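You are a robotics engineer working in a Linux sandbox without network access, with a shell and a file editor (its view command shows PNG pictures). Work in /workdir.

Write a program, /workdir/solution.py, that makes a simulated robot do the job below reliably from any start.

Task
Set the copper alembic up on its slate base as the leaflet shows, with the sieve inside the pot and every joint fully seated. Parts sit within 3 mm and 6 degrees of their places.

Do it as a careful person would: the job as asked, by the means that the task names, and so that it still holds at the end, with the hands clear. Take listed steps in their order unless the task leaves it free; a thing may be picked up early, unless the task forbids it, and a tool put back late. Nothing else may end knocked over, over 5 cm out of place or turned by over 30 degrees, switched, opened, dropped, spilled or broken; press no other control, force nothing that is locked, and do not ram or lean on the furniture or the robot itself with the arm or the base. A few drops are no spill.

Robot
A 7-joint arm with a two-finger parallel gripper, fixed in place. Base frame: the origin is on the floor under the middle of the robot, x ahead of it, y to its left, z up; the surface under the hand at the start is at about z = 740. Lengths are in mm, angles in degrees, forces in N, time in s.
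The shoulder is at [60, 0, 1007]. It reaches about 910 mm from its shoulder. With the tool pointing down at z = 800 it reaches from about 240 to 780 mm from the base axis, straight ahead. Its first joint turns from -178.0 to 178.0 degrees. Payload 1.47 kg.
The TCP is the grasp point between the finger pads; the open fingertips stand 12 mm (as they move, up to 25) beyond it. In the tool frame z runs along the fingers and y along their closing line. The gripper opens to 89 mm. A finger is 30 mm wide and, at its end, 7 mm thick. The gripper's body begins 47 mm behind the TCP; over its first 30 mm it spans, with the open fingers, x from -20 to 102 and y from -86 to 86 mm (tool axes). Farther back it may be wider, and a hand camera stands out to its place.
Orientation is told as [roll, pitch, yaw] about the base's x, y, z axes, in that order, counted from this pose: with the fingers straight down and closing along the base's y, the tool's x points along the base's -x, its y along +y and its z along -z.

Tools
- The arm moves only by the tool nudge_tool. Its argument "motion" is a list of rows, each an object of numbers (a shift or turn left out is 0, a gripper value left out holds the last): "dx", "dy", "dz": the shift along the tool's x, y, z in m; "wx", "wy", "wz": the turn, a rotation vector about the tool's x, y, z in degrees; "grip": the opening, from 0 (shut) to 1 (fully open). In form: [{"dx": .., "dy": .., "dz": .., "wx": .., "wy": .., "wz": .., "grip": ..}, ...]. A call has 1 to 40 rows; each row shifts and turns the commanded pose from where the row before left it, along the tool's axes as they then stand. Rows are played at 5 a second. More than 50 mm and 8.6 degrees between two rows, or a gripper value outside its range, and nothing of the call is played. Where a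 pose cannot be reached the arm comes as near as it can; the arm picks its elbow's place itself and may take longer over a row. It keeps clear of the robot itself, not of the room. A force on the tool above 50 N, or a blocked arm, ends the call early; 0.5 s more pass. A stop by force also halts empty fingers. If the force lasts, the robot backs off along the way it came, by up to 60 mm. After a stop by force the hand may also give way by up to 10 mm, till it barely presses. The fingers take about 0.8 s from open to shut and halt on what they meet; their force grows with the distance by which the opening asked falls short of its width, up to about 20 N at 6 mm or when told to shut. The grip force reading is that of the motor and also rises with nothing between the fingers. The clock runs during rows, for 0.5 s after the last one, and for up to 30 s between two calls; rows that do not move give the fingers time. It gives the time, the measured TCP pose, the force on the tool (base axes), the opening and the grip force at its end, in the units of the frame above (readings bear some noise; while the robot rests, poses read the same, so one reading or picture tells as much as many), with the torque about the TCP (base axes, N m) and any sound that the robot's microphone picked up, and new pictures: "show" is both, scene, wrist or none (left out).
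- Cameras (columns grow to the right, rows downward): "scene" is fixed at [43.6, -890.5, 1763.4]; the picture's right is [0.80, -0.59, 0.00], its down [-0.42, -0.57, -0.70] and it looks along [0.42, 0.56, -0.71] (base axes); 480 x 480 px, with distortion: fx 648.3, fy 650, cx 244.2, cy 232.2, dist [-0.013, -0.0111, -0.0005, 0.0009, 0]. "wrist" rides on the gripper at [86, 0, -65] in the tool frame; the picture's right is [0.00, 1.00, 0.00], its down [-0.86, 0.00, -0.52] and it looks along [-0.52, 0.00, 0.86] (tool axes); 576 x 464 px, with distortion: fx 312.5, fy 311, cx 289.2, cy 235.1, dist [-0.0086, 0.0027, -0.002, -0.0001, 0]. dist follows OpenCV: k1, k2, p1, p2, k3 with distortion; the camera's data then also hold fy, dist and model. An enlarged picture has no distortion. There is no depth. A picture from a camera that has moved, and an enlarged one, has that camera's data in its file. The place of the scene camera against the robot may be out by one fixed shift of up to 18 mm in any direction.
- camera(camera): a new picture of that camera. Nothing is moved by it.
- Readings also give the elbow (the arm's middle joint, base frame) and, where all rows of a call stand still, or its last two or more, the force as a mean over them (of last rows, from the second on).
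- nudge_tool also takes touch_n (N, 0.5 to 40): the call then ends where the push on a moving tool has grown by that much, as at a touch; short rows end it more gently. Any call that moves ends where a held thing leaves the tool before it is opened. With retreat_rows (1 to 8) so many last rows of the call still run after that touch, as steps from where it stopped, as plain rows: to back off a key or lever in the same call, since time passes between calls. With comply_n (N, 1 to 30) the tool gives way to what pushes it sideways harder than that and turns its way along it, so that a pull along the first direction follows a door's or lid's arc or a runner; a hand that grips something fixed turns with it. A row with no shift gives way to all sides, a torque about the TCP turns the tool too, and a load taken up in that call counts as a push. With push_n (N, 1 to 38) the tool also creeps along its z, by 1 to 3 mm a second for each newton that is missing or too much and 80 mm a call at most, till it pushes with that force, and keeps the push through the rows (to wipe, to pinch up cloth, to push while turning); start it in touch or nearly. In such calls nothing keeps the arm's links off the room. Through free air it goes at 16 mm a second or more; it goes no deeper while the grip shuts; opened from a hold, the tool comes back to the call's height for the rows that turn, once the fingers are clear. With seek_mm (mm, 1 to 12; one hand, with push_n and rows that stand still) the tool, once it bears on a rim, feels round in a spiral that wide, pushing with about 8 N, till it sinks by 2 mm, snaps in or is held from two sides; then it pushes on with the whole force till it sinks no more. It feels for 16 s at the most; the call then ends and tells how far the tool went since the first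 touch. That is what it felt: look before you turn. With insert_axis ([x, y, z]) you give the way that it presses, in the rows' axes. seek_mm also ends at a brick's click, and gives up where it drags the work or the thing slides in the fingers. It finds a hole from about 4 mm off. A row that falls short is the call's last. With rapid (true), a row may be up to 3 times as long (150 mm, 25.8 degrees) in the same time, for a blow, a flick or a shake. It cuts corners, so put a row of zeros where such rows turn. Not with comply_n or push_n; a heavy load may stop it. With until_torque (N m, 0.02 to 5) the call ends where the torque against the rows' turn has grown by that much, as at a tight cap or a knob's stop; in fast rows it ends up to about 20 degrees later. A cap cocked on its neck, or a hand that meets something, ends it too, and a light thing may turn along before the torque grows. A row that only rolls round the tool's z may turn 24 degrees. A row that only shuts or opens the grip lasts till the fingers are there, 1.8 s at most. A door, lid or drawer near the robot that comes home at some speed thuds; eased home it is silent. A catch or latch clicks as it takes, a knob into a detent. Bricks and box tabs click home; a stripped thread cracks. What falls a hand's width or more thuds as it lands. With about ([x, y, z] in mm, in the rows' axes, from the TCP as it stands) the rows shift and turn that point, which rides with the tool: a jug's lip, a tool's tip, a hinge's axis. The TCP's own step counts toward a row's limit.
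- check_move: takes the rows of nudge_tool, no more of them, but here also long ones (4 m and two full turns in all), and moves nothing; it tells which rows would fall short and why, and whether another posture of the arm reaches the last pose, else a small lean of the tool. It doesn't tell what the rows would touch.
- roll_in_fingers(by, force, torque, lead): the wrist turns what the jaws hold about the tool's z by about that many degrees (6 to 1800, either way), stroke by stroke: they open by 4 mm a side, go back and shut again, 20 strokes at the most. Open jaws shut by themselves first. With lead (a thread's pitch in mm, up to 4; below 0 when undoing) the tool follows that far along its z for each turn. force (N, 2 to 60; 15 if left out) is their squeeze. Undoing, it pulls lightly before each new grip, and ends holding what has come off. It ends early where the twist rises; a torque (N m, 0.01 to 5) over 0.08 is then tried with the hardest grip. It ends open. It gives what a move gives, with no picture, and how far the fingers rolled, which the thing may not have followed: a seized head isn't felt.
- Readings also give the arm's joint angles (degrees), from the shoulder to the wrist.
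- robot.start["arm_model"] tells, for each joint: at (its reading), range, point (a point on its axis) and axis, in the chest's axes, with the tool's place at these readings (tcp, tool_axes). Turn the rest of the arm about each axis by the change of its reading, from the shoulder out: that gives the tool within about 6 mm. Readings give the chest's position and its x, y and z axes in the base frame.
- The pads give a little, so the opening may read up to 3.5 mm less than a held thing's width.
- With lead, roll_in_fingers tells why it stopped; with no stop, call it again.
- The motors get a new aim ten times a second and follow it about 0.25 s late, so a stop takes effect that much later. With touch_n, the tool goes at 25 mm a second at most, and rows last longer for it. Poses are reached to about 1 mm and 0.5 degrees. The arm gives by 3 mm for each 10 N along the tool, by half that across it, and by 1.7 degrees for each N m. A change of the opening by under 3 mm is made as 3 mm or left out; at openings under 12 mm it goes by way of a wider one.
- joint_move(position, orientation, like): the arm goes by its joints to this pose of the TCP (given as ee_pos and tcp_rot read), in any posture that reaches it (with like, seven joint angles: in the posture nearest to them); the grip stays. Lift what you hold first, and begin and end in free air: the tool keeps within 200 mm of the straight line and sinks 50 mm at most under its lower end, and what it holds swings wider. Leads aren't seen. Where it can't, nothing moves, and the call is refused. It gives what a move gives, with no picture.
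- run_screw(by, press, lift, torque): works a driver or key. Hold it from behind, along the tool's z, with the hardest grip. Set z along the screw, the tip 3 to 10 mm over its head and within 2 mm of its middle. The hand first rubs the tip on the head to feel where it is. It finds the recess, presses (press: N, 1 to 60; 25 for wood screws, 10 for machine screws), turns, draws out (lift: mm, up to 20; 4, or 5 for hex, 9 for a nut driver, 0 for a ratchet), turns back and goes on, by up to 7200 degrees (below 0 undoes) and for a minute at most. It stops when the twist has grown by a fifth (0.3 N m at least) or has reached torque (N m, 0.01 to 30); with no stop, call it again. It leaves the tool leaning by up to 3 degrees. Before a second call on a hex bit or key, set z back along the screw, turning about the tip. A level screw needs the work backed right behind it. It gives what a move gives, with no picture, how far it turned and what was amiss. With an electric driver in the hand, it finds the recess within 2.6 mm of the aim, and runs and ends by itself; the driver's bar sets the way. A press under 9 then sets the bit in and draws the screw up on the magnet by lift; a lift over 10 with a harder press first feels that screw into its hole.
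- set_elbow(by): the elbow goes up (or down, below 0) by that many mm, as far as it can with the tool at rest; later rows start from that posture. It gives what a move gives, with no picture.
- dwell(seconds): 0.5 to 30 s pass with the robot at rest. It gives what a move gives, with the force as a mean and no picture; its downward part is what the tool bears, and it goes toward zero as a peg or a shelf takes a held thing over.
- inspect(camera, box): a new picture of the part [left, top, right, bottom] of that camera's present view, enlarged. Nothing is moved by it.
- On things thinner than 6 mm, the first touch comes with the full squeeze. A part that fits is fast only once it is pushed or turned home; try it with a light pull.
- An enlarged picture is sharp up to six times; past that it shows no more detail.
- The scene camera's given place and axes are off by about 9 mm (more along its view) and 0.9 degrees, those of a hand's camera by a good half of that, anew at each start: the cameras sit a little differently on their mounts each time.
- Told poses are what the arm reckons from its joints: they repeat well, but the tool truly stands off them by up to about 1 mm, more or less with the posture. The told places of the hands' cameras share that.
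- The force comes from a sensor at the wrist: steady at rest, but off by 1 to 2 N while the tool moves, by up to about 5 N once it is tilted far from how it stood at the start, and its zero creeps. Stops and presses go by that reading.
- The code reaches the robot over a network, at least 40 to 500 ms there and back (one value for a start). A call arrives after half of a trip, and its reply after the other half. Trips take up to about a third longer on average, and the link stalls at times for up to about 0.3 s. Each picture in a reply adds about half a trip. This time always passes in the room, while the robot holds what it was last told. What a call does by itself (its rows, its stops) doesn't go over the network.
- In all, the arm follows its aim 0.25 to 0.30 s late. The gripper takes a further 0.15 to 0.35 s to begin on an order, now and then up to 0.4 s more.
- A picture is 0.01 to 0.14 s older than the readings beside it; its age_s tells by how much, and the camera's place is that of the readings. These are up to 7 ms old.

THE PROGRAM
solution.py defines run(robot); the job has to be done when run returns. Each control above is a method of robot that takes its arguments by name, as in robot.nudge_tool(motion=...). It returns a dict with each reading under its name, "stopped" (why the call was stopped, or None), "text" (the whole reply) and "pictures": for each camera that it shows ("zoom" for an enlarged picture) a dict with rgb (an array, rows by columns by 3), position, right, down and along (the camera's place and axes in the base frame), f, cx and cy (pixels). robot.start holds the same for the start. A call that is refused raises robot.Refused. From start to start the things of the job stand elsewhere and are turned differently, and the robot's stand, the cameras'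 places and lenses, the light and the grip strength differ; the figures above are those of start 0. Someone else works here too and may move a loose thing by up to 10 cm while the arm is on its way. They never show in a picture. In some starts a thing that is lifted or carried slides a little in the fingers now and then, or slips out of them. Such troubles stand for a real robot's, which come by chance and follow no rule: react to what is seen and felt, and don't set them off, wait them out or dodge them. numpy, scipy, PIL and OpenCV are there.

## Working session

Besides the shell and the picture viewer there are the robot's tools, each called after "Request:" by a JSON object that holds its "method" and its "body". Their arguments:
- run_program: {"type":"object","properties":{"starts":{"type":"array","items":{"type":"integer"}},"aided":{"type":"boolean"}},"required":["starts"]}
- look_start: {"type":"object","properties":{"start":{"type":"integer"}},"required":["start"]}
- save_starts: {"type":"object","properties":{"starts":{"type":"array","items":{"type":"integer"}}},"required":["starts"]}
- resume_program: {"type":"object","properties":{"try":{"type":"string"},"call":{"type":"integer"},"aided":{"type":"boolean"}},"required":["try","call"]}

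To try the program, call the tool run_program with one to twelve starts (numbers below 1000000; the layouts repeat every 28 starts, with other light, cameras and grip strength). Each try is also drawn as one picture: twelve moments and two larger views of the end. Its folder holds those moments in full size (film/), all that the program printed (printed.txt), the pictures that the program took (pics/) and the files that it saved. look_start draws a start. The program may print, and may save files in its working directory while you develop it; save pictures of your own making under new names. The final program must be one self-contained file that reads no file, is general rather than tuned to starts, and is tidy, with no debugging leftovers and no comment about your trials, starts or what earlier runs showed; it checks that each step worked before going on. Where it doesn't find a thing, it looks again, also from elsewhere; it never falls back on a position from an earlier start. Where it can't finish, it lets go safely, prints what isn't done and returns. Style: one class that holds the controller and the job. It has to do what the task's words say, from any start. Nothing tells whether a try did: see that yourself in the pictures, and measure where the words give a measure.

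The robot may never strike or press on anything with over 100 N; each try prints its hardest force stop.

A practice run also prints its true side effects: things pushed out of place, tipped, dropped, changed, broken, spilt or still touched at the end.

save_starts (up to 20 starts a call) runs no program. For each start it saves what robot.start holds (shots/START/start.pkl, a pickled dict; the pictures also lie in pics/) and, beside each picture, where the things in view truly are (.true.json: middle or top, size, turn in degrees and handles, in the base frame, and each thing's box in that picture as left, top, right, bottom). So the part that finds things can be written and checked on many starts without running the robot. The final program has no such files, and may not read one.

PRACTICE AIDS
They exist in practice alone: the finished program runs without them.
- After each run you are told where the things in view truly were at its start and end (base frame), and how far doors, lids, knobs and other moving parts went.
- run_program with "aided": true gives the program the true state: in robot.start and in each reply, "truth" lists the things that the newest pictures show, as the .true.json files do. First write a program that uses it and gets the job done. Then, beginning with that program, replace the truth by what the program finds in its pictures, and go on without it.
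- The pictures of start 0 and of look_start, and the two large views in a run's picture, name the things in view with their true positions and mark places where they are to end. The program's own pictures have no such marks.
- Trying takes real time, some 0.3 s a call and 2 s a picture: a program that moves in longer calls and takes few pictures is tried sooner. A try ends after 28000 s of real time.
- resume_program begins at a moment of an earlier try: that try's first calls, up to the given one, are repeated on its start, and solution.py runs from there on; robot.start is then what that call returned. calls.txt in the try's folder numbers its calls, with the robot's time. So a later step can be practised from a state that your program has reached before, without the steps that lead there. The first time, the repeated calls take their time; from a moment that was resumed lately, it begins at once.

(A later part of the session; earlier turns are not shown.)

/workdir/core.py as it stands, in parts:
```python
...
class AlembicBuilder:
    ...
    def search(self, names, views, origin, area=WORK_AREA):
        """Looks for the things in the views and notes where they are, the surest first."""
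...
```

Request:
{"method": "run_program", "body": {"starts": [300,301,302,303,304,305,306,307,308,309,310,318], "aided": true}}

```text
start 300: the program ran to its end; ended at 1157 s after 590 calls; force stops 0; side effects: none; picture: runs/033_start300/film.png
truly, at the start (base frame, mm): spirit burner middle [270.0, 545.0, 758.0], turned -26.0 degrees; glass receiver middle [530.0, 213.0, 760.0], turned 24.0 degrees; black stove middle [412.0, 350.0, 766.0], turned -85.0 degrees; brass stand middle [388.0, 521.0, 773.0], turned 53.0 degrees; copper pot middle [312.0, 440.0, 774.0], turned -27.0 degrees; plant sieve middle [565.0, 590.0, 756.0], turned 129.0 degrees; copper column middle [345.0, 602.0, 763.0], turned 23.0 degrees; onion dome middle [218.0, 494.0, 769.0], turned 28.0 degrees; cooling bucket middle [721.0, 81.0, 776.0], turned 138.0 degrees; cooling coil middle [609.0, 141.0, 763.0], turned -48.0 degrees; swan neck middle [817.0, 194.0, 803.0], turned -45.0 degrees; dial thermometer middle [740.0, 369.0, 757.0], turned 38.0 degrees; blue capped bottle middle [174.0, 561.0, 777.0], turned -45.0 degrees; pink capped bottle middle [219.0, 607.0, 777.0], turned -45.0 degrees; orange capped bottle middle [129.0, 606.0, 777.0], turned -45.0 degrees; black capped bottle middle [175.0, 651.0, 777.0], turned -45.0 degrees
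truly, at the end (base frame, mm): spirit burner middle [555.0, 378.0, 772.0], turned -56.0 degrees; glass receiver middle [647.0, 286.0, 774.0], turned 24.0 degrees; black stove middle [555.0, 379.0, 780.0], turned -85.0 degrees; brass stand middle [648.0, 287.0, 787.0], turned 27.0 degrees; copper pot middle [555.0, 379.0, 833.0], turned -57.0 degrees; copper column middle [556.0, 379.0, 880.0], turned -7.0 degrees; onion dome middle [555.0, 379.0, 922.0], turned -2.0 degrees; cooling bucket middle [648.0, 287.0, 849.0], turned 154.0 degrees; cooling coil middle [648.0, 287.0, 853.0], turned -170.0 degrees; swan neck middle [602.0, 333.0, 941.0], turned -45.0 degrees; dial thermometer middle [555.0, 379.0, 982.0], turned 86.0 degrees; slate alembic base middle [601.0, 332.0, 751.0], turned -45.0 degrees; alembic leaflet middle [827.0, 543.0, 873.0], turned -46.0 degrees
The alembic is set up.

start 301: the program ran to its end; ended at 959 s after 524 calls; force stops 0; side effects: none; picture: runs/033_start301/film.png
truly, at the start (base frame, mm): spirit burner middle [230.0, 548.0, 758.0], turned -1.0 degrees; glass receiver middle [401.0, 250.0, 760.0], turned -133.0 degrees; black stove middle [297.0, 314.0, 766.0], turned 32.0 degrees; brass stand middle [208.0, 702.0, 773.0], turned -155.0 degrees; copper pot middle [202.0, 457.0, 774.0], turned -45.0 degrees; plant sieve middle [552.0, 455.0, 756.0], turned -72.0 degrees; copper column middle [310.0, 498.0, 763.0], turned -33.0 degrees; onion dome middle [350.0, 616.0, 769.0], turned -40.0 degrees; cooling bucket middle [556.0, 15.0, 776.0], turned 171.0 degrees; cooling coil middle [581.0, 120.0, 763.0], turned 15.0 degrees; swan neck middle [675.0, 195.0, 803.0], turned -45.0 degrees; dial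 thermometer middle [747.0, 225.0, 757.0], turned -139.0 degrees; slate alembic base middle [460.0, 332.0, 751.0], turned -45.0 degrees; alembic leaflet middle [701.0, 544.0, 873.0], turned -41.0 degrees
truly, at the end (base frame, mm): spirit burner middle [414.0, 378.0, 772.0], turned -30.0 degrees; glass receiver middle [506.0, 287.0, 774.0], turned -133.0 degrees; black stove middle [414.0, 379.0, 780.0], turned 32.0 degrees; brass stand middle [506.0, 286.0, 787.0], turned 160.0 degrees; copper pot middle [414.0, 379.0, 833.0], turned -75.0 degrees; copper column middle [414.0, 379.0, 880.0], turned -48.0 degrees; onion dome middle [414.0, 379.0, 922.0], turned -55.0 degrees; cooling bucket middle [506.0, 287.0, 849.0], turned -159.0 degrees; cooling coil middle [506.0, 287.0, 853.0], turned -152.0 degrees; swan neck middle [460.0, 333.0, 941.0], turned -45.0 degrees; dial thermometer middle [415.0, 379.0, 982.0], turned -109.0 degrees; slate alembic base middle [460.0, 332.0, 751.0], turned -45.0 degrees; alembic leaflet middle [701.0, 544.0, 873.0], turned -41.0 degrees
The alembic is set up.

start 302: the program ran to its end; ended at 1169 s after 591 calls; force stops 0; side effects: none; picture: runs/033_start302/film.png
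truly, at the start (base frame, mm): spirit burner middle [123.0, 589.0, 758.0], turned 144.0 degrees; glass receiver middle [608.0, 12.0, 760.0], turned 180.0 degrees; black stove middle [253.0, 263.0, 766.0], turned 174.0 degrees; brass stand middle [260.0, 465.0, 773.0], turned -111.0 degrees; copper pot middle [153.0, 381.0, 774.0], turned 20.0 degrees; plant sieve middle [457.0, 396.0, 756.0], turned -42.0 degrees; copper column middle [363.0, 589.0, 763.0], turned 133.0 degrees; onion dome middle [244.0, 637.0, 769.0], turned -76.0 degrees; cooling bucket middle [472.0, 88.0, 776.0], turned -87.0 degrees; cooling coil middle [657.0, 221.0, 763.0], turned -114.0 degrees; swan neck middle [640.0, 159.0, 803.0], turned -45.0 degrees; dial thermometer middle [576.0, 289.0, 757.0], turned -155.0 degrees; slate alembic base middle [424.0, 297.0, 751.0], turned -45.0 degrees; pink capped bottle middle [42.0, 571.0, 777.0], turned -45.0 degrees; blue capped bottle middle [-3.0, 526.0, 777.0], turned -45.0 degrees; coffee bean jar middle [81.0, 647.0, 760.0], turned -45.0 degrees
truly, at the end (base frame, mm): spirit burner middle [378.0, 343.0, 772.0], turned 84.0 degrees; glass receiver middle [470.0, 252.0, 774.0], turned -150.0 degrees; black stove middle [378.0, 343.0, 780.0], turned 157.0 degrees; brass stand middle [470.0, 251.0, 787.0], turned -142.0 degrees; copper pot middle [378.0, 343.0, 833.0], turned -10.0 degrees; copper column middle [379.0, 343.0, 880.0], turned 117.0 degrees; onion dome middle [379.0, 344.0, 922.0], turned -106.0 degrees; cooling bucket middle [470.0, 251.0, 849.0], turned -72.0 degrees; cooling coil middle [469.0, 251.0, 853.0], turned -179.0 degrees; swan neck middle [424.0, 297.0, 941.0], turned -45.0 degrees; dial thermometer middle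 [378.0, 344.0, 982.0], turned -139.0 degrees; slate alembic base middle [424.0, 297.0, 751.0], turned -45.0 degrees; alembic leaflet middle [687.0, 439.0, 873.0], turned -43.0 degrees
The alembic is set up.

start 303: the program ran to its end; ended at 1281 s after 657 calls; force stops 0; side effects: none; picture: runs/033_start303/film.png
truly, at the start (base frame, mm): spirit burner middle [250.0, 392.0, 758.0], turned 76.0 degrees; glass receiver middle [674.0, -172.0, 760.0], turned 130.0 degrees; black stove middle [307.0, 195.0, 766.0], turned 109.0 degrees; brass stand middle [423.0, 556.0, 773.0], turned -97.0 degrees; copper pot middle [376.0, 291.0, 774.0], turned 87.0 degrees; plant sieve middle [531.0, 33.0, 756.0], turned -136.0 degrees; copper column middle [549.0, 437.0, 763.0], turned 138.0 degrees; onion dome middle [597.0, 306.0, 769.0], turned -61.0 degrees; cooling bucket middle [448.0, 75.0, 776.0], turned 123.0 degrees; cooling coil middle [618.0, -74.0, 763.0], turned 74.0 degrees; swan neck middle [781.0, 18.0, 803.0], turned -45.0 degrees; dial thermometer middle [694.0, 196.0, 757.0], turned -140.0 degrees; slate alembic base middle [566.0, 156.0, 751.0], turned -45.0 degrees
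truly, at the end (base frame, mm): spirit burner middle [519.0, 202.0, 772.0], turned 46.0 degrees; glass receiver middle [612.0, 110.0, 774.0], turned 159.0 degrees; black stove middle [520.0, 202.0, 780.0], turned 109.0 degrees; brass stand middle [612.0, 110.0, 787.0], turned -150.0 degrees; copper pot middle [519.0, 202.0, 833.0], turned 73.0 degrees; copper column middle [519.0, 202.0, 880.0], turned 123.0 degrees; onion dome middle [519.0, 202.0, 922.0], turned -76.0 degrees; cooling bucket middle [612.0, 110.0, 849.0], turned 124.0 degrees; cooling coil middle [612.0, 110.0, 853.0], turned 104.0 degrees; swan neck middle [565.0, 156.0, 941.0], turned -45.0 degrees; dial thermometer middle [519.0, 203.0, 982.0], turned -126.0 degrees; slate alembic base middle [566.0, 156.0, 751.0], turned -45.0 degrees; alembic leaflet middle [858.0, 286.0, 873.0], turned -50.0 degrees
The alembic is set up.

start 304: the program ran to its end; ended at 1147 s after 531 calls; force stops 0; side effects: none; picture: runs/033_start304/film.png
truly, at the start (base frame, mm): spirit burner middle [259.0, 476.0, 758.0], turned -113.0 degrees; glass receiver middle [654.0, 92.0, 760.0], turned -148.0 degrees; black stove middle [152.0, 531.0, 766.0], turned 79.0 degrees; brass stand middle [426.0, 734.0, 773.0], turned -62.0 degrees; copper pot middle [430.0, 575.0, 774.0], turned 36.0 degrees; plant sieve middle [352.0, 346.0, 756.0], turned 114.0 degrees; copper column middle [301.0, 407.0, 763.0], turned 41.0 degrees; onion dome middle [279.0, 586.0, 769.0], turned -66.0 degrees; cooling bucket middle [467.0, 227.0, 776.0], turned 18.0 degrees; cooling coil middle [579.0, 459.0, 763.0], turned -138.0 degrees; swan neck middle [711.0, 230.0, 803.0], turned -45.0 degrees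; dial thermometer middle [598.0, 164.0, 757.0], turned -128.0 degrees; blue capped bottle middle [68.0, 597.0, 777.0], turned -45.0 degrees; orange capped bottle middle [23.0, 641.0, 777.0], turned -45.0 degrees; pink capped bottle middle [113.0, 642.0, 777.0], turned -45.0 degrees; white capped bottle middle [-21.0, 686.0, 777.0], turned -45.0 degrees
truly, at the end (base frame, mm): spirit burner middle [450.0, 413.0, 772.0], turned -127.0 degrees; glass receiver middle [541.0, 322.0, 774.0], turned -118.0 degrees; black stove middle [449.0, 414.0, 780.0], turned 34.0 degrees; brass stand middle [540.0, 322.0, 787.0], turned 162.0 degrees; copper pot middle [450.0, 414.0, 833.0], turned 20.0 degrees; copper column middle [449.0, 415.0, 880.0], turned 26.0 degrees; onion dome middle [449.0, 415.0, 922.0], turned -96.0 degrees; cooling bucket middle [541.0, 322.0, 849.0], turned 18.0 degrees; cooling coil middle [541.0, 322.0, 853.0], turned -149.0 degrees; swan neck middle [495.0, 368.0, 941.0], turned -45.0 degrees; dial thermometer middle [449.0, 414.0, 982.0], turned -98.0 degrees; slate alembic base middle [495.0, 368.0, 751.0], turned -45.0 degrees; alembic leaflet middle [705.0, 599.0, 873.0], turned -50.0 degrees
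The alembic is set up.

start 305: the program ran to its end; ended at 1203 s after 614 calls; force stops 0; side effects: none; picture: runs/033_start305/film.png
truly, at the start (base frame, mm): spirit burner middle [462.0, 502.0, 758.0], turned -90.0 degrees; glass receiver middle [675.0, 107.0, 760.0], turned 13.0 degrees; black stove middle [333.0, 407.0, 766.0], turned -33.0 degrees; brass stand middle [377.0, 612.0, 773.0], turned -81.0 degrees; copper pot middle [276.0, 490.0, 774.0], turned 143.0 degrees; plant sieve middle [614.0, 411.0, 756.0], turned -147.0 degrees; copper column middle [567.0, 471.0, 763.0], turned 78.0 degrees; onion dome middle [393.0, 300.0, 769.0], turned -59.0 degrees; cooling bucket middle [616.0, 47.0, 776.0], turned -171.0 degrees; cooling coil middle [546.0, 184.0, 763.0], turned 37.0 degrees; swan neck middle [746.0, 195.0, 803.0], turned -45.0 degrees; dial thermometer middle [699.0, 352.0, 757.0], turned -164.0 degrees; blue capped bottle middle [103.0, 561.0, 777.0], turned -45.0 degrees; pink capped bottle middle [148.0, 607.0, 777.0], turned -45.0 degrees; slate alembic base middle [530.0, 332.0, 751.0], turned -45.0 degrees; orange capped bottle middle [59.0, 606.0, 777.0], turned -45.0 degrees
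truly, at the end (base frame, mm): spirit burner middle [484.0, 378.0, 772.0], turned -105.0 degrees; glass receiver middle [577.0, 287.0, 774.0], turned 28.0 degrees; black stove middle [485.0, 379.0, 780.0], turned -48.0 degrees; brass stand middle [577.0, 287.0, 787.0], turned -111.0 degrees; copper pot middle [485.0, 379.0, 833.0], turned 113.0 degrees; copper column middle [485.0, 379.0, 880.0], turned 78.0 degrees; onion dome middle [484.0, 379.0, 922.0], turned -58.0 degrees; cooling bucket middle [577.0, 288.0, 849.0], turned -142.0 degrees; cooling coil middle [577.0, 288.0, 853.0], turned -158.0 degrees; swan neck middle [530.0, 333.0, 941.0], turned -44.0 degrees; dial thermometer middle [483.0, 379.0, 982.0], turned -128.0 degrees; slate alembic base middle [530.0, 332.0, 751.0], turned -45.0 degrees; alembic leaflet middle [707.0, 598.0, 873.0], turned -38.0 degrees
The alembic is set up.

start 306: the program ran to its end; ended at 1336 s after 622 calls; force stops 0; side effects: none; picture: runs/033_start306/film.png
truly, at the start (base frame, mm): spirit burner middle [318.0, 615.0, 758.0], turned 59.0 degrees; glass receiver middle [586.0, 196.0, 760.0], turned -26.0 degrees; black stove middle [315.0, 363.0, 766.0], turned 104.0 degrees; brass stand middle [436.0, 456.0, 773.0], turned -13.0 degrees; copper pot middle [566.0, 509.0, 774.0], turned 104.0 degrees; plant sieve middle [595.0, 260.0, 756.0], turned -45.0 degrees; copper column middle [340.0, 535.0, 763.0], turned 159.0 degrees; onion dome middle [598.0, 660.0, 769.0], turned -5.0 degrees; cooling bucket middle [400.0, -59.0, 776.0], turned -118.0 degrees; cooling coil middle [640.0, -26.0, 763.0], turned 157.0 degrees; swan neck middle [515.0, 10.0, 803.0], turned -90.0 degrees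; dial thermometer middle [328.0, 202.0, 757.0], turned 147.0 degrees; slate alembic base middle [460.0, 260.0, 751.0], turned -90.0 degrees
truly, at the end (base frame, mm): spirit burner middle [461.0, 325.0, 772.0], turned 29.0 degrees; glass receiver middle [461.0, 195.0, 774.0], turned -26.0 degrees; black stove middle [461.0, 325.0, 780.0], turned 89.0 degrees; brass stand middle [461.0, 195.0, 787.0], turned -43.0 degrees; copper pot middle [462.0, 325.0, 833.0], turned 88.0 degrees; copper column middle [462.0, 326.0, 880.0], turned 129.0 degrees; onion dome middle [461.0, 325.0, 922.0], turned -125.0 degrees; cooling bucket middle [461.0, 195.0, 849.0], turned -88.0 degrees; cooling coil middle [461.0, 195.0, 853.0], turned 159.0 degrees; swan neck middle [461.0, 260.0, 941.0], turned -90.0 degrees; dial thermometer middle [461.0, 325.0, 982.0], turned 147.0 degrees; slate alembic base middle [460.0, 260.0, 751.0], turned -90.0 degrees; alembic leaflet middle [762.0, 317.0, 873.0], turned -97.0 degrees
The alembic is set up.

start 307: the program ran to its end; ended at 1121 s after 579 calls; force stops 0; side effects: none; picture: runs/033_start307/film.png
truly, at the start (base frame, mm): spirit burner middle [249.0, 528.0, 758.0], turned -141.0 degrees; glass receiver middle [474.0, 157.0, 760.0], turned -98.0 degrees; black stove middle [415.0, 584.0, 766.0], turned 102.0 degrees; brass stand middle [329.0, 432.0, 773.0], turned -148.0 degrees; copper pot middle [211.0, 384.0, 774.0], turned -69.0 degrees; plant sieve middle [706.0, 293.0, 756.0], turned 12.0 degrees; copper column middle [366.0, 224.0, 763.0], turned -125.0 degrees; onion dome middle [575.0, 395.0, 769.0], turned -19.0 degrees; cooling bucket middle [635.0, -9.0, 776.0], turned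 -131.0 degrees; cooling coil middle [564.0, 78.0, 763.0], turned -148.0 degrees; swan neck middle [711.0, 159.0, 803.0], turned -45.0 degrees; dial thermometer middle [493.0, 47.0, 757.0], turned 133.0 degrees; slate alembic base middle [495.0, 297.0, 751.0], turned -45.0 degrees; blue capped bottle middle [68.0, 526.0, 777.0], turned -45.0 degrees; pink capped bottle middle [113.0, 571.0, 777.0], turned -45.0 degrees
truly, at the end (base frame, mm): spirit burner middle [449.0, 344.0, 772.0], turned -171.0 degrees; glass receiver middle [541.0, 252.0, 774.0], turned -83.0 degrees; black stove middle [450.0, 343.0, 780.0], turned 92.0 degrees; brass stand middle [541.0, 252.0, 787.0], turned -178.0 degrees; copper pot middle [449.0, 343.0, 833.0], turned -99.0 degrees; copper column middle [450.0, 343.0, 880.0], turned -125.0 degrees; onion dome middle [450.0, 344.0, 922.0], turned -20.0 degrees; cooling bucket middle [541.0, 251.0, 849.0], turned -100.0 degrees; cooling coil middle [541.0, 251.0, 853.0], turned -151.0 degrees; swan neck middle [495.0, 297.0, 941.0], turned -45.0 degrees; dial thermometer middle [450.0, 343.0, 982.0], turned 164.0 degrees; slate alembic base middle [495.0, 297.0, 751.0], turned -45.0 degrees; alembic leaflet middle [685.0, 546.0, 873.0], turned -46.0 degrees
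The alembic is set up.

start 308: the program ran to its end; ended at 1126 s after 587 calls; force stops 0; side effects: none; picture: runs/033_start308/film.png
truly, at the start (base frame, mm): spirit burner middle [546.0, 139.0, 758.0], turned 98.0 degrees; glass receiver middle [436.0, -247.0, 760.0], turned -80.0 degrees; black stove middle [470.0, -88.0, 766.0], turned 48.0 degrees; brass stand middle [709.0, 189.0, 773.0], turned -179.0 degrees; copper pot middle [476.0, 32.0, 774.0], turned 13.0 degrees; plant sieve middle [474.0, -182.0, 756.0], turned -2.0 degrees; copper column middle [610.0, 46.0, 763.0], turned -31.0 degrees; onion dome middle [711.0, 38.0, 769.0], turned 137.0 degrees; cooling bucket middle [479.0, -516.0, 776.0], turned -83.0 degrees; cooling coil middle [475.0, -460.0, 763.0], turned 43.0 degrees; swan neck middle [665.0, -440.0, 803.0], turned -90.0 degrees; dial thermometer middle [710.0, -502.0, 757.0], turned -35.0 degrees; blue capped bottle middle [470.0, 274.0, 777.0], turned -90.0 degrees; pink capped bottle middle [534.0, 274.0, 777.0], turned -90.0 degrees; orange capped bottle middle [470.0, 337.0, 777.0], turned -90.0 degrees; black capped bottle middle [534.0, 337.0, 777.0], turned -90.0 degrees
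truly, at the end (base frame, mm): spirit burner middle [610.0, -125.0, 772.0], turned 68.0 degrees; glass receiver middle [610.0, -256.0, 774.0], turned -65.0 degrees; black stove middle [610.0, -125.0, 780.0], turned 48.0 degrees; brass stand middle [610.0, -255.0, 787.0], turned 136.0 degrees; copper pot middle [610.0, -125.0, 833.0], turned -2.0 degrees; copper column middle [611.0, -125.0, 880.0], turned -45.0 degrees; onion dome middle [611.0, -125.0, 922.0], turned 122.0 degrees; cooling bucket middle [610.0, -255.0, 849.0], turned -53.0 degrees; cooling coil middle [610.0, -255.0, 853.0], turned -20.0 degrees; swan neck middle [610.0, -190.0, 941.0], turned -90.0 degrees; dial thermometer middle [610.0, -125.0, 982.0], turned -4.0 degrees; slate alembic base middle [610.0, -190.0, 751.0], turned -90.0 degrees; alembic leaflet middle [884.0, -175.0, 873.0], turned -94.0 degrees
The alembic is set up.

start 309: the program ran to its end; ended at 1408 s after 615 calls; force stops 0; side effects: none; picture: runs/033_start309/film.png
truly, at the start (base frame, mm): spirit burner middle [336.0, 598.0, 758.0], turned 142.0 degrees; glass receiver middle [541.0, 145.0, 760.0], turned -153.0 degrees; black stove middle [554.0, 463.0, 766.0], turned 22.0 degrees; brass stand middle [200.0, 557.0, 773.0], turned -135.0 degrees; copper pot middle [274.0, 384.0, 774.0], turned 129.0 degrees; plant sieve middle [383.0, 460.0, 756.0], turned -90.0 degrees; copper column middle [376.0, 286.0, 763.0], turned 75.0 degrees; onion dome middle [312.0, 506.0, 769.0], turned 57.0 degrees; cooling bucket middle [594.0, 67.0, 776.0], turned 121.0 degrees; cooling coil middle [699.0, 82.0, 763.0], turned 41.0 degrees; swan neck middle [746.0, 195.0, 803.0], turned -45.0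 degrees; dial thermometer middle [841.0, 224.0, 757.0], turned 14.0 degrees
truly, at the end (base frame, mm): glass receiver middle [577.0, 287.0, 774.0], turned -138.0 degrees; black stove middle [484.0, 378.0, 780.0], turned 22.0 degrees; brass stand middle [577.0, 287.0, 787.0], turned -180.0 degrees; copper pot middle [485.0, 378.0, 833.0], turned 113.0 degrees; copper column middle [485.0, 379.0, 880.0], turned 76.0 degrees; onion dome middle [484.0, 379.0, 922.0], turned 28.0 degrees; cooling bucket middle [576.0, 287.0, 849.0], turned 136.0 degrees; cooling coil middle [576.0, 287.0, 853.0], turned 152.0 degrees; swan neck middle [530.0, 333.0, 941.0], turned -45.0 degrees; dial thermometer middle [484.0, 379.0, 982.0], turned 44.0 degrees; slate alembic base middle [530.0, 332.0, 751.0], turned -45.0 degrees; alembic leaflet middle [707.0, 608.0, 873.0], turned -31.0 degrees
The alembic is set up.

start 310: the program ran to its end; ended at 1082 s after 562 calls; force stops 0; side effects: none; picture: runs/033_start310/film.png
truly, at the start (base frame, mm): spirit burner middle [289.0, 340.0, 758.0], turned 116.0 degrees; glass receiver middle [338.0, 239.0, 760.0], turned -143.0 degrees; black stove middle [527.0, 451.0, 766.0], turned 133.0 degrees; brass stand middle [179.0, 760.0, 773.0], turned 98.0 degrees; copper pot middle [151.0, 460.0, 774.0], turned 13.0 degrees; plant sieve middle [279.0, 503.0, 756.0], turned -140.0 degrees; copper column middle [365.0, 573.0, 763.0], turned -163.0 degrees; onion dome middle [216.0, 580.0, 769.0], turned 101.0 degrees; cooling bucket middle [522.0, 67.0, 776.0], turned -7.0 degrees; cooling coil middle [680.0, 294.0, 763.0], turned -105.0 degrees; swan neck middle [640.0, 230.0, 803.0], turned -45.0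 degrees; dial thermometer middle [503.0, 165.0, 757.0], turned 171.0 degrees; slate alembic base middle [424.0, 368.0, 751.0], turned -45.0 degrees
truly, at the end (base frame, mm): spirit burner middle [379.0, 414.0, 772.0], turned 115.0 degrees; glass receiver middle [470.0, 322.0, 774.0], turned -143.0 degrees; black stove middle [378.0, 414.0, 780.0], turned 148.0 degrees; brass stand middle [471.0, 322.0, 787.0], turned 83.0 degrees; copper pot middle [379.0, 415.0, 833.0], turned -18.0 degrees; copper column middle [379.0, 415.0, 880.0], turned -178.0 degrees; onion dome middle [379.0, 415.0, 922.0], turned 72.0 degrees; cooling bucket middle [470.0, 322.0, 849.0], turned 23.0 degrees; cooling coil middle [470.0, 322.0, 853.0], turned -163.0 degrees; swan neck middle [425.0, 369.0, 941.0], turned -45.0 degrees; dial thermometer middle [379.0, 415.0, 982.0], turned -160.0 degrees; slate alembic base middle [424.0, 368.0, 751.0], turned -45.0 degrees; alembic leaflet middle [596.0, 646.0, 873.0], turned -45.0 degrees
The alembic is set up.

start 318: the program ran to its end; ended at 1245 s after 528 calls; force stops 0; side effects: none; picture: runs/033_start318/film.png
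truly, at the start (base frame, mm): spirit burner middle [292.0, 619.0, 758.0], turned -36.0 degrees; glass receiver middle [574.0, 129.0, 760.0], turned 143.0 degrees; black stove middle [401.0, 291.0, 766.0], turned 110.0 degrees; brass stand middle [221.0, 666.0, 773.0], turned -141.0 degrees; copper pot middle [312.0, 765.0, 774.0], turned -60.0 degrees; plant sieve middle [579.0, 39.0, 756.0], turned -2.0 degrees; copper column middle [278.0, 527.0, 763.0], turned 92.0 degrees; onion dome middle [417.0, 575.0, 769.0], turned 170.0 degrees; cooling bucket middle [510.0, 164.0, 776.0], turned 114.0 degrees; cooling coil middle [619.0, 54.0, 763.0], turned -25.0 degrees; swan neck middle [711.0, 230.0, 803.0], turned -45.0 degrees; dial thermometer middle [576.0, 433.0, 757.0], turned -153.0 degrees; slate alembic base middle [495.0, 368.0, 751.0], turned -45.0 degrees
truly, at the end (base frame, mm): spirit burner middle [449.0, 414.0, 772.0], turned -51.0 degrees; glass receiver middle [541.0, 322.0, 774.0], turned -173.0 degrees; black stove middle [449.0, 414.0, 780.0], turned 110.0 degrees; brass stand middle [541.0, 322.0, 787.0], turned 174.0 degrees; copper pot middle [450.0, 414.0, 833.0], turned -90.0 degrees; copper column middle [450.0, 414.0, 880.0], turned 61.0 degrees; onion dome middle [450.0, 414.0, 922.0], turned 156.0 degrees; cooling bucket middle [542.0, 321.0, 849.0], turned 129.0 degrees; cooling coil middle [542.0, 321.0, 853.0], turned 111.0 degrees; swan neck middle [496.0, 368.0, 941.0], turned -45.0 degrees; dial thermometer middle [450.0, 414.0, 982.0], turned -153.0 degrees; slate alembic base middle [495.0, 368.0, 751.0], turned -45.0 degrees; alembic leaflet middle [687.0, 612.0, 873.0], turned -39.0 degrees
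The alembic is set up.
```

```bash
cd /workdir; for d in runs/033_*; do echo "== $d $(tail -1 $d/dbg.txt)"; grep -hE "NOTE|STOP|SOUND|change_posture|follow  |< travel|< swing|DROP|short|> recover|> set_aside|< look_closely|< insert|< sharpen|< is_at" $d/dbg.txt | cut -c1-150 | head -14; done; grep -h "burner" runs/033_start309/dbg.txt | tail -6 | cut -c1-170
```

```text
== runs/033_start300 end calls 590 t 1157.1 cpu 201.095859604
> set_aside thermometer call 86 t 178
      < look_closely bucket False w17.5
== runs/033_start301 end calls 524 t 958.9 cpu 159.7758275
      < look_closely bucket False w17.7
== runs/033_start302 end calls 591 t 1168.4 cpu 269.078034135
> set_aside coil call 80 t 130
  > recover coil call 111 t 214
      < look_closely bucket False w18.0
== runs/033_start303 end calls 657 t 1281.3 cpu 239.36974673100002
   STOP 178 nudge_tool stopped in row 4: the held thing left the tool; the commanded pose is now the measured one F [-0.3, 0.1, -0.5] w 0.0
          < follow  False w0.0
        < travel  False w0.0
      < look_closely slate False w0.0
  > recover stand call 178 t 333
   NOTE moved stand call 179 [399.0, 586.0, 783.0] -> [413.0, 559.0, 773.0] tilt 0
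   NOTE moved stove call 222 [307.0, 195.0, 766.0] -> [320.0, 185.0, 766.0] tilt 1
   NOTE moved stove call 223 [320.0, 185.0, 766.0] -> [378.0, 140.0, 766.0] tilt 0
    < sharpen stove False w72.7
  > recover stove call 224 t 446
== runs/033_start304 end calls 531 t 1146.2 cpu 172.62219510900002
      < look_closely bucket False w18.0
== runs/033_start305 end calls 614 t 1203.2 cpu 228.849676186
      < look_closely bucket False w17.5
    < insert  False w18.0
      < look_closely bucket False w18.0
    < insert  False w17.5
   NOTE moved thermometer call 512 [699.0, 352.0, 757.0] -> [728.0, 294.0, 752.0] tilt 60
    < sharpen thermometer False w48.0
  > recover thermometer call 514 t 959
> set_aside thermometer call 559 t 1069
  > set_aside thermometer call 562 t 1092
== runs/033_start306 end calls 622 t 1335.1 cpu 201.920731641
      < look_closely bucket False w18.0
== runs/033_start307 end calls 579 t 1120.2 cpu 171.09910297899998
   NOTE moved stove call 195 [415.0, 584.0, 766.0] -> [453.0, 554.0, 766.0] tilt 1
   NOTE moved stove call 196 [453.0, 554.0, 766.0] -> [456.0, 551.0, 766.0] tilt 0
    < sharpen stove False w72.8
  > recover stove call 197 t 376
      < look_closely bucket False w18.0
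== runs/033_start308 end calls 587 t 1125.7 cpu 182.606886401
   NOTE moved stove call 160 [470.0, -88.0, 766.0] -> [510.0, -103.0, 766.0] tilt 0
    < is_at stove False w72.9
  > recover stove call 165 t 307
      < look_closely bucket False w17.3
== runs/033_start309 end calls 615 t 1407.1 cpu 276.368263329
    NOTE review gone ['sieve'] view 62
   NOTE moved coil call 370 [699.0, 82.0, 763.0] -> [636.0, 115.0, 763.0] tilt 91
    < sharpen coil False w32.0
  > recover coil call 372 t 805
      < look_closely bucket False w17.6
== runs/033_start310 end calls 562 t 1081.3 cpu 160.101172345
> set_aside coil call 80 t 139
      < look_closely bucket False w17.2
== runs/033_start318 end calls 528 t 1244.6 cpu 241.324109137
       fit burner [38] u0.59 d [0.5, -0.3, -0.5] [-1.1, -1.0, -0.0] err [1.0, -0.5, -1.5] tilt 1.4/0
  < take burner True w33.6
  > put burner call 139 t 312
         fit burner [43] u0.57 d [0.6, 0.1, 0.0] [0.0, 0.0, -0.0] err [-0.0, 0.2, -1.0] tilt 0.0/0
  < put burner True w88.4
< install burner None w88.4
```

```bash
cd /workdir && awk '/> set_aside coil call 80/{f=1} f&&n++<26' runs/033_start302/dbg.txt | grep -v joint_move | cut -c1-170; echo; awk '/> install coil/{f=1} f&&n++<50' runs/033_start305/dbg.txt | grep -v joint_move| cut -c1-170; ls runs/033_start309/film
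```

```text
> set_aside coil call 80 t 130
  < plan coil w7.8 lean23 set75 r17 c36 q[28.0, 56.0, -5.0, 66.0, -20.0, 64.0, 56.0] w88.9
  > take coil call 80 t 130
       fit coil [24] u0.44 d [-0.0, 0.5, 0.0] [0.0, 0.0, -0.2] err [-1.4, -0.1, 0.5] tilt 88.8/90
       fit coil [25] u0.49 d [-1.5, 0.1, -1.2] [-0.7, -1.2, 0.2] err [-2.8, -0.1, -0.8] tilt 90.2/90
       fit coil [26] u0.41 d [-2.1, 1.4, 0.3] [0.2, 0.4, 0.1] err [-2.5, 0.2, 0.7] tilt 88.4/90
      grip bias [-1.1, -0.2, -1.1] [-0.0, 0.3, 0.0] w7.6 True
  < take coil True w7.6
  > put coil call 96 t 186
      slid [0.3, -0.0, -1.1] [0.0, -0.0, -0.0] view 28 true [-0.1, 0.8, -0.3] err [1.1, -0.5, 1.1] tilt 88.8/90
        slid [0.0, 0.0, 0.0] [0.0, 0.0, -0.0] view 29 true [-0.2, 0.4, -0.6] err [1.6, 0.3, 0.7] tilt 90.2/91
          touch: False off goal [-0.3, 0.8, 3.9] F [-0.5, 0.0, 0.5] call 105
        gap 0.9 drift [-0.3, 0.8] call 105
         fit coil [30] u0.47 d [-2.6, -2.1, 0.0] [-0.0, -0.0, -0.4] err [-1.0, -1.7, -0.0] tilt 90.0/90
    < let_go coil False w88.9
  < put coil False w88.9
  > recover coil call 111 t 214
    > check_towers  call 114 t 220
    < check_towers  None w88.9
    > look_again  call 114 t 220
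      > settle_doubt  call 126 t 236
        doubt coil -> m0.40 c0.76 lean90 err [0.4, -0.5, 1.3] tilt 90.4/90
       found coil e1 lean90/90 at [111.4, 493.5, 764.3] 
    < look_again  None w88.9
< set_aside coil True w88.9

> install coil call 330 t 590
  < plan coil w18 lean0 set90 r38 c7 q[14.0, 28.0, 0.0, 112.0, 0.0, 40.0, -113.0] w88.3
  > take coil call 333 t 598
       fit coil [88] u0.46 d [0.3, -0.3, 0.0] [-0.0, 0.0, 0.4] err [1.6, -2.2, 1.2] tilt 90.3/90
       fit coil [89] u0.57 d [0.2, -0.3, -1.8] [0.2, -0.0, -0.1] err [1.7, -2.5, -0.6] tilt 90.5/90
       fit coil [90] u0.52 d [0.1, -0.6, -1.1] [0.2, 0.0, -0.0] err [1.7, -2.7, 0.1] tilt 90.5/90
      grip bias [-0.8, 0.1, 0.9] [-0.0, 0.0, 0.1] w17.5 True
  < take coil True w17.5
  > put coil call 348 t 626
      slid [0.0, -0.0, 0.0] [0.0, 0.0, -0.0] view 92 true [0.2, 0.5, -0.7] err [0.9, -2.0, 0.5] tilt 90.3/90
      < look_closely bucket False w17.5
        slid [0.0, -0.0, 0.0] [0.0, 0.0, -0.0] view 93 true [-0.9, 0.1, 3.9] err [2.3, -4.6, 1.0] tilt 0.3/4
          touch: False off goal [0.6, -0.5, 34.5] F [0.2, -0.3, -1.5] call 359
          touch: False off goal [0.0, -0.1, 34.5] F [0.3, -0.3, -1.1] call 360
          touch: False off goal [0.3, 0.5, 34.5] F [-0.3, 0.0, -1.1] call 361
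        gap 28.5 drift [0.9, -0.1] call 361
    < insert  False w18.0
      slid [0.0, -0.0, 0.0] [0.0, 0.0, -0.0] view 94 true [-0.9, 0.5, 3.7] err [2.5, -4.2, 1.0] tilt 0.3/3
      < look_closely bucket False w18.0
        slid [0.0, -0.0, 0.0] [0.0, 0.0, -0.0] view 95 true [-0.8, 0.6, 2.8] err [2.2, -3.4, 1.1] tilt 0.2/3
          touch: False off goal [0.5, -0.8, 34.4] F [-0.2, -0.5, -1.3] call 372
          touch: False off goal [0.0, 0.0, 34.4] F [-0.3, 0.1, -0.9] call 373
          touch: False off goal [0.0, -0.4, 34.3] F [-0.4, -0.5, -1.2] call 374
        gap 28.3 drift [0.5, -1.2] call 374
    < insert  False w17.5
      slid [0.0, -0.0, 0.0] [0.0, 0.0, -0.0] view 96 true [-1.4, 0.5, 2.9] err [2.2, -3.5, 0.5] tilt 0.3/3
        slid [0.2, 0.0, 2.0] [0.0, -2.7, -0.0] view 97 true [-0.9, 0.7, 3.3] err [1.7, -2.0, 0.8] tilt 2.6/3
          touch: False off goal [-0.5, 2.2, 6.7] F [-0.9, -1.3, -1.2] call 385
        gap 0.7 drift [-0.5, 2.2] call 385
         fit coil [98] u0.60 d [-0.3, 1.1, 0.0] [0.0, 0.0, 0.0] err [1.7, -1.4, 0.0] tilt 0.0/0
  < put coil True w88.3
< install coil None w88.3
> hemmed_in  call 391 t 739
< hemmed_in  [] w88.3
> install column call 391 t 739
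  < plan column w48.5 lean0 set0 r31 c0 q[43.0, 58.0, -0.0, 59.0, -0.0, 63.0, 28.0] w88.3
  > take column call 395 t 753
       fit column [100] u0.48 d [-0.6, -0.3, 0.0] [0.0, 0.0, 0.0] err [0.2, -0.2, 0.0] tilt 0.0/0
       fit column [101] u0.50 d [-0.7, -0.1, -0.6] [0.1, -0.6, -0.0] err [-0.5, -0.3, -0.6] tilt 0.6/0
       fit column [102] u0.64 d [-0.6, -0.1, -0.2] [0.1, -0.5, 0.0] err [-0.3, -0.2, -0.2] tilt 0.5/0
      grip bias [-0.1, -0.2, 0.0] [0.0, 0.6, 0.0] w47.5 True
  < take column True w47.5
  > put column call 410 t 780
      slid [-0.0, 0.0, 0.0] [-0.0, 0.0, -0.0] view 104 true [0.4, -0.7, 0.6] err [0.1, -1.1, 0.6] tilt 0.2/0
         fit pot [105] u0.50 d [-0.5, 0.4, 0.0] [0.0, 0.0, -0.0] err [0.0, -0.6, 0.3] tilt 0.0/0
        slid [-0.0, 0.0, 0.0] [0.0, -0.0, -0.0] view 106 true [0.4, -0.4, 0.6] err [0.0, -0.8, 0.6] tilt 0.2/0
          touch: False off goal [0.2, 0.3, 5.9] F [-0.3, -0.1, -0.1] call 424
        gap -0.1 drift [0.2, 0.3] call 424
         fit column [107] u0.46 d [0.5, 0.6, 0.0] [0.0, 0.0, 0.0] err [0.8, -0.4, 0.3] tilt 0.0/0
00_0s.png
01_40s.png
02_86s.png
03_139s.png
04_240s.png
05_333s.png
06_465s.png
07_645s.png
08_847s.png
09_1080s.png
10_1265s.png
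11_1408s.png
```

View /workdir/runs/033_start309/film.png

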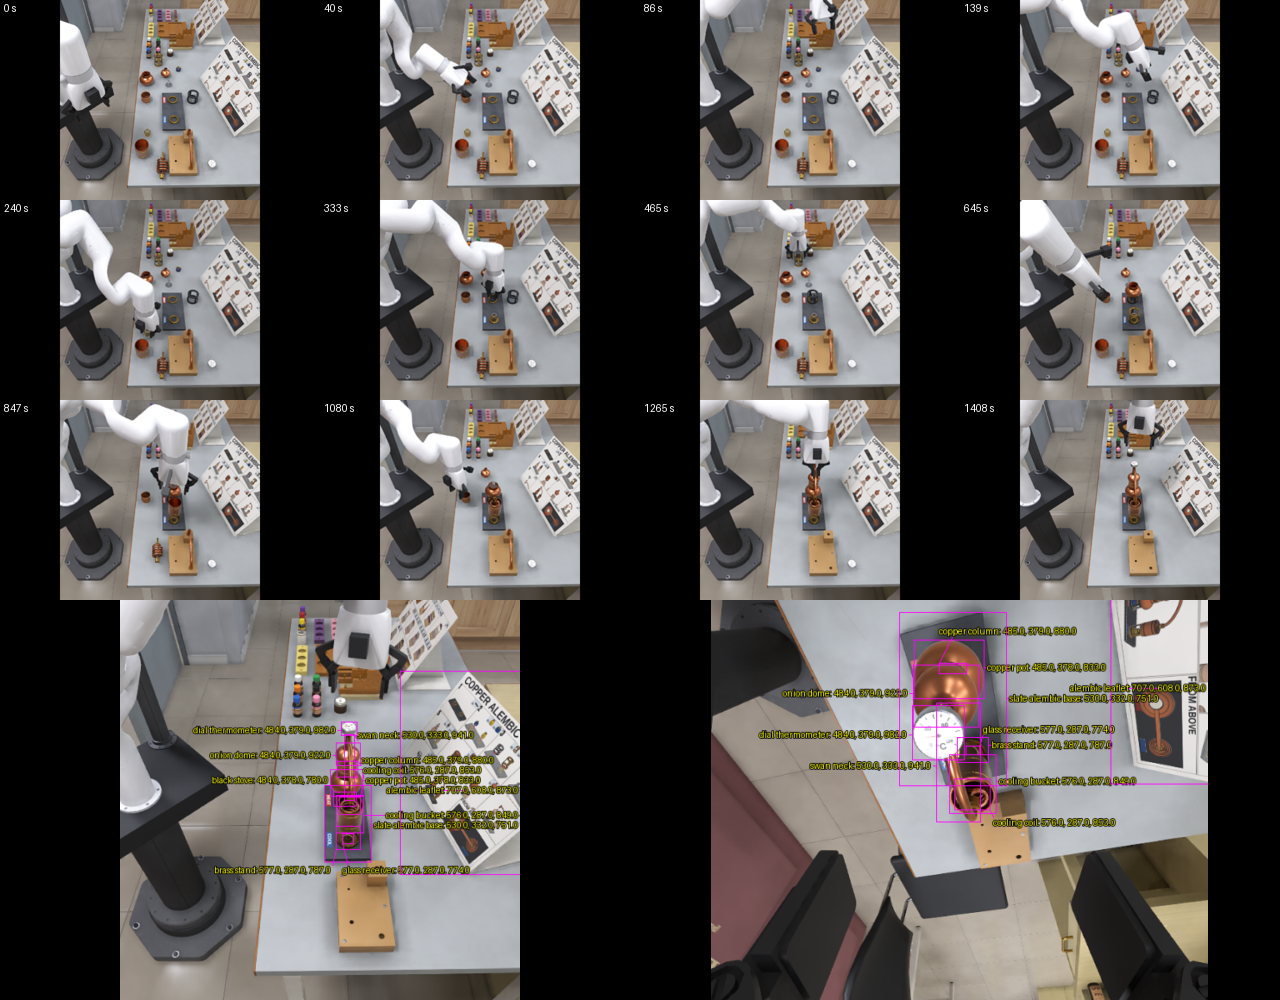

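```bash
cd /workdir && cat > lint.py <<'EOF'
import ast,re,collections,sys
src=open('core.py').read(); T=ast.parse(src)
loads=collections.Counter(); 
for n in ast.walk(T):
    if isinstance(n,ast.Name) and isinstance(n.ctx,ast.Load): loads[n.id]+=1
    if isinstance(n,ast.Attribute) and isinstance(n.ctx,ast.Load): loads[n.attr]+=1
for n in ast.walk(T):
    if isinstance(n,(ast.FunctionDef,ast.ClassDef)) and not loads[n.name] and n.name not in('run','__init__'): print('unused def',n.name)
    if isinstance(n,(ast.Import,ast.ImportFrom)):
        for a in n.names:
            if not loads[a.asname or a.name]: print('unused import',a.name)
    if isinstance(n,ast.Attribute) and isinstance(n.ctx,ast.Store) and not loads[n.attr]: print('unused attr',n.attr,n.lineno)
for n in T.body:
    if isinstance(n,ast.Assign):
        for m in ast.walk(n.targets[0]):
            if isinstance(m,ast.Name) and not loads[m.id]: print('unused global',m.id)
for f in ast.walk(T):
    if isinstance(f,ast.FunctionDef):
        L={m.id for m in ast.walk(f) if isinstance(m,ast.Name) and isinstance(m.ctx,ast.Load)}
        S={m.id for m in ast.walk(f) if isinstance(m,ast.Name) and isinstance(m.ctx,ast.Store)}|{a.arg for a in f.args.args}
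        if S-L-{'_','self'}: print('unused local',f.name,S-L-{'_','self'})
print('long',[i+1 for i,l in enumerate(src.split('\n')) if len(l)>120])
print([l.strip() for l in src.split('\n') if re.search(r'print\(|open\(|truth|trial run|start \d|debug|TODO',l)])
EOF
python3 lint.py; cp core.py solution.py; md5sum core.py solution.py tmp/core_v13.py
```

```text
long []
['print(f"The job was cut short: {error!r}")', 'print("Not set up: " + ", ".join(missing) if missing else "The alembic is set up.")']
e2265abe21478ad76917cd8514294bb2  core.py
e2265abe21478ad76917cd8514294bb2  solution.py
e2265abe21478ad76917cd8514294bb2  tmp/core_v13.py
```

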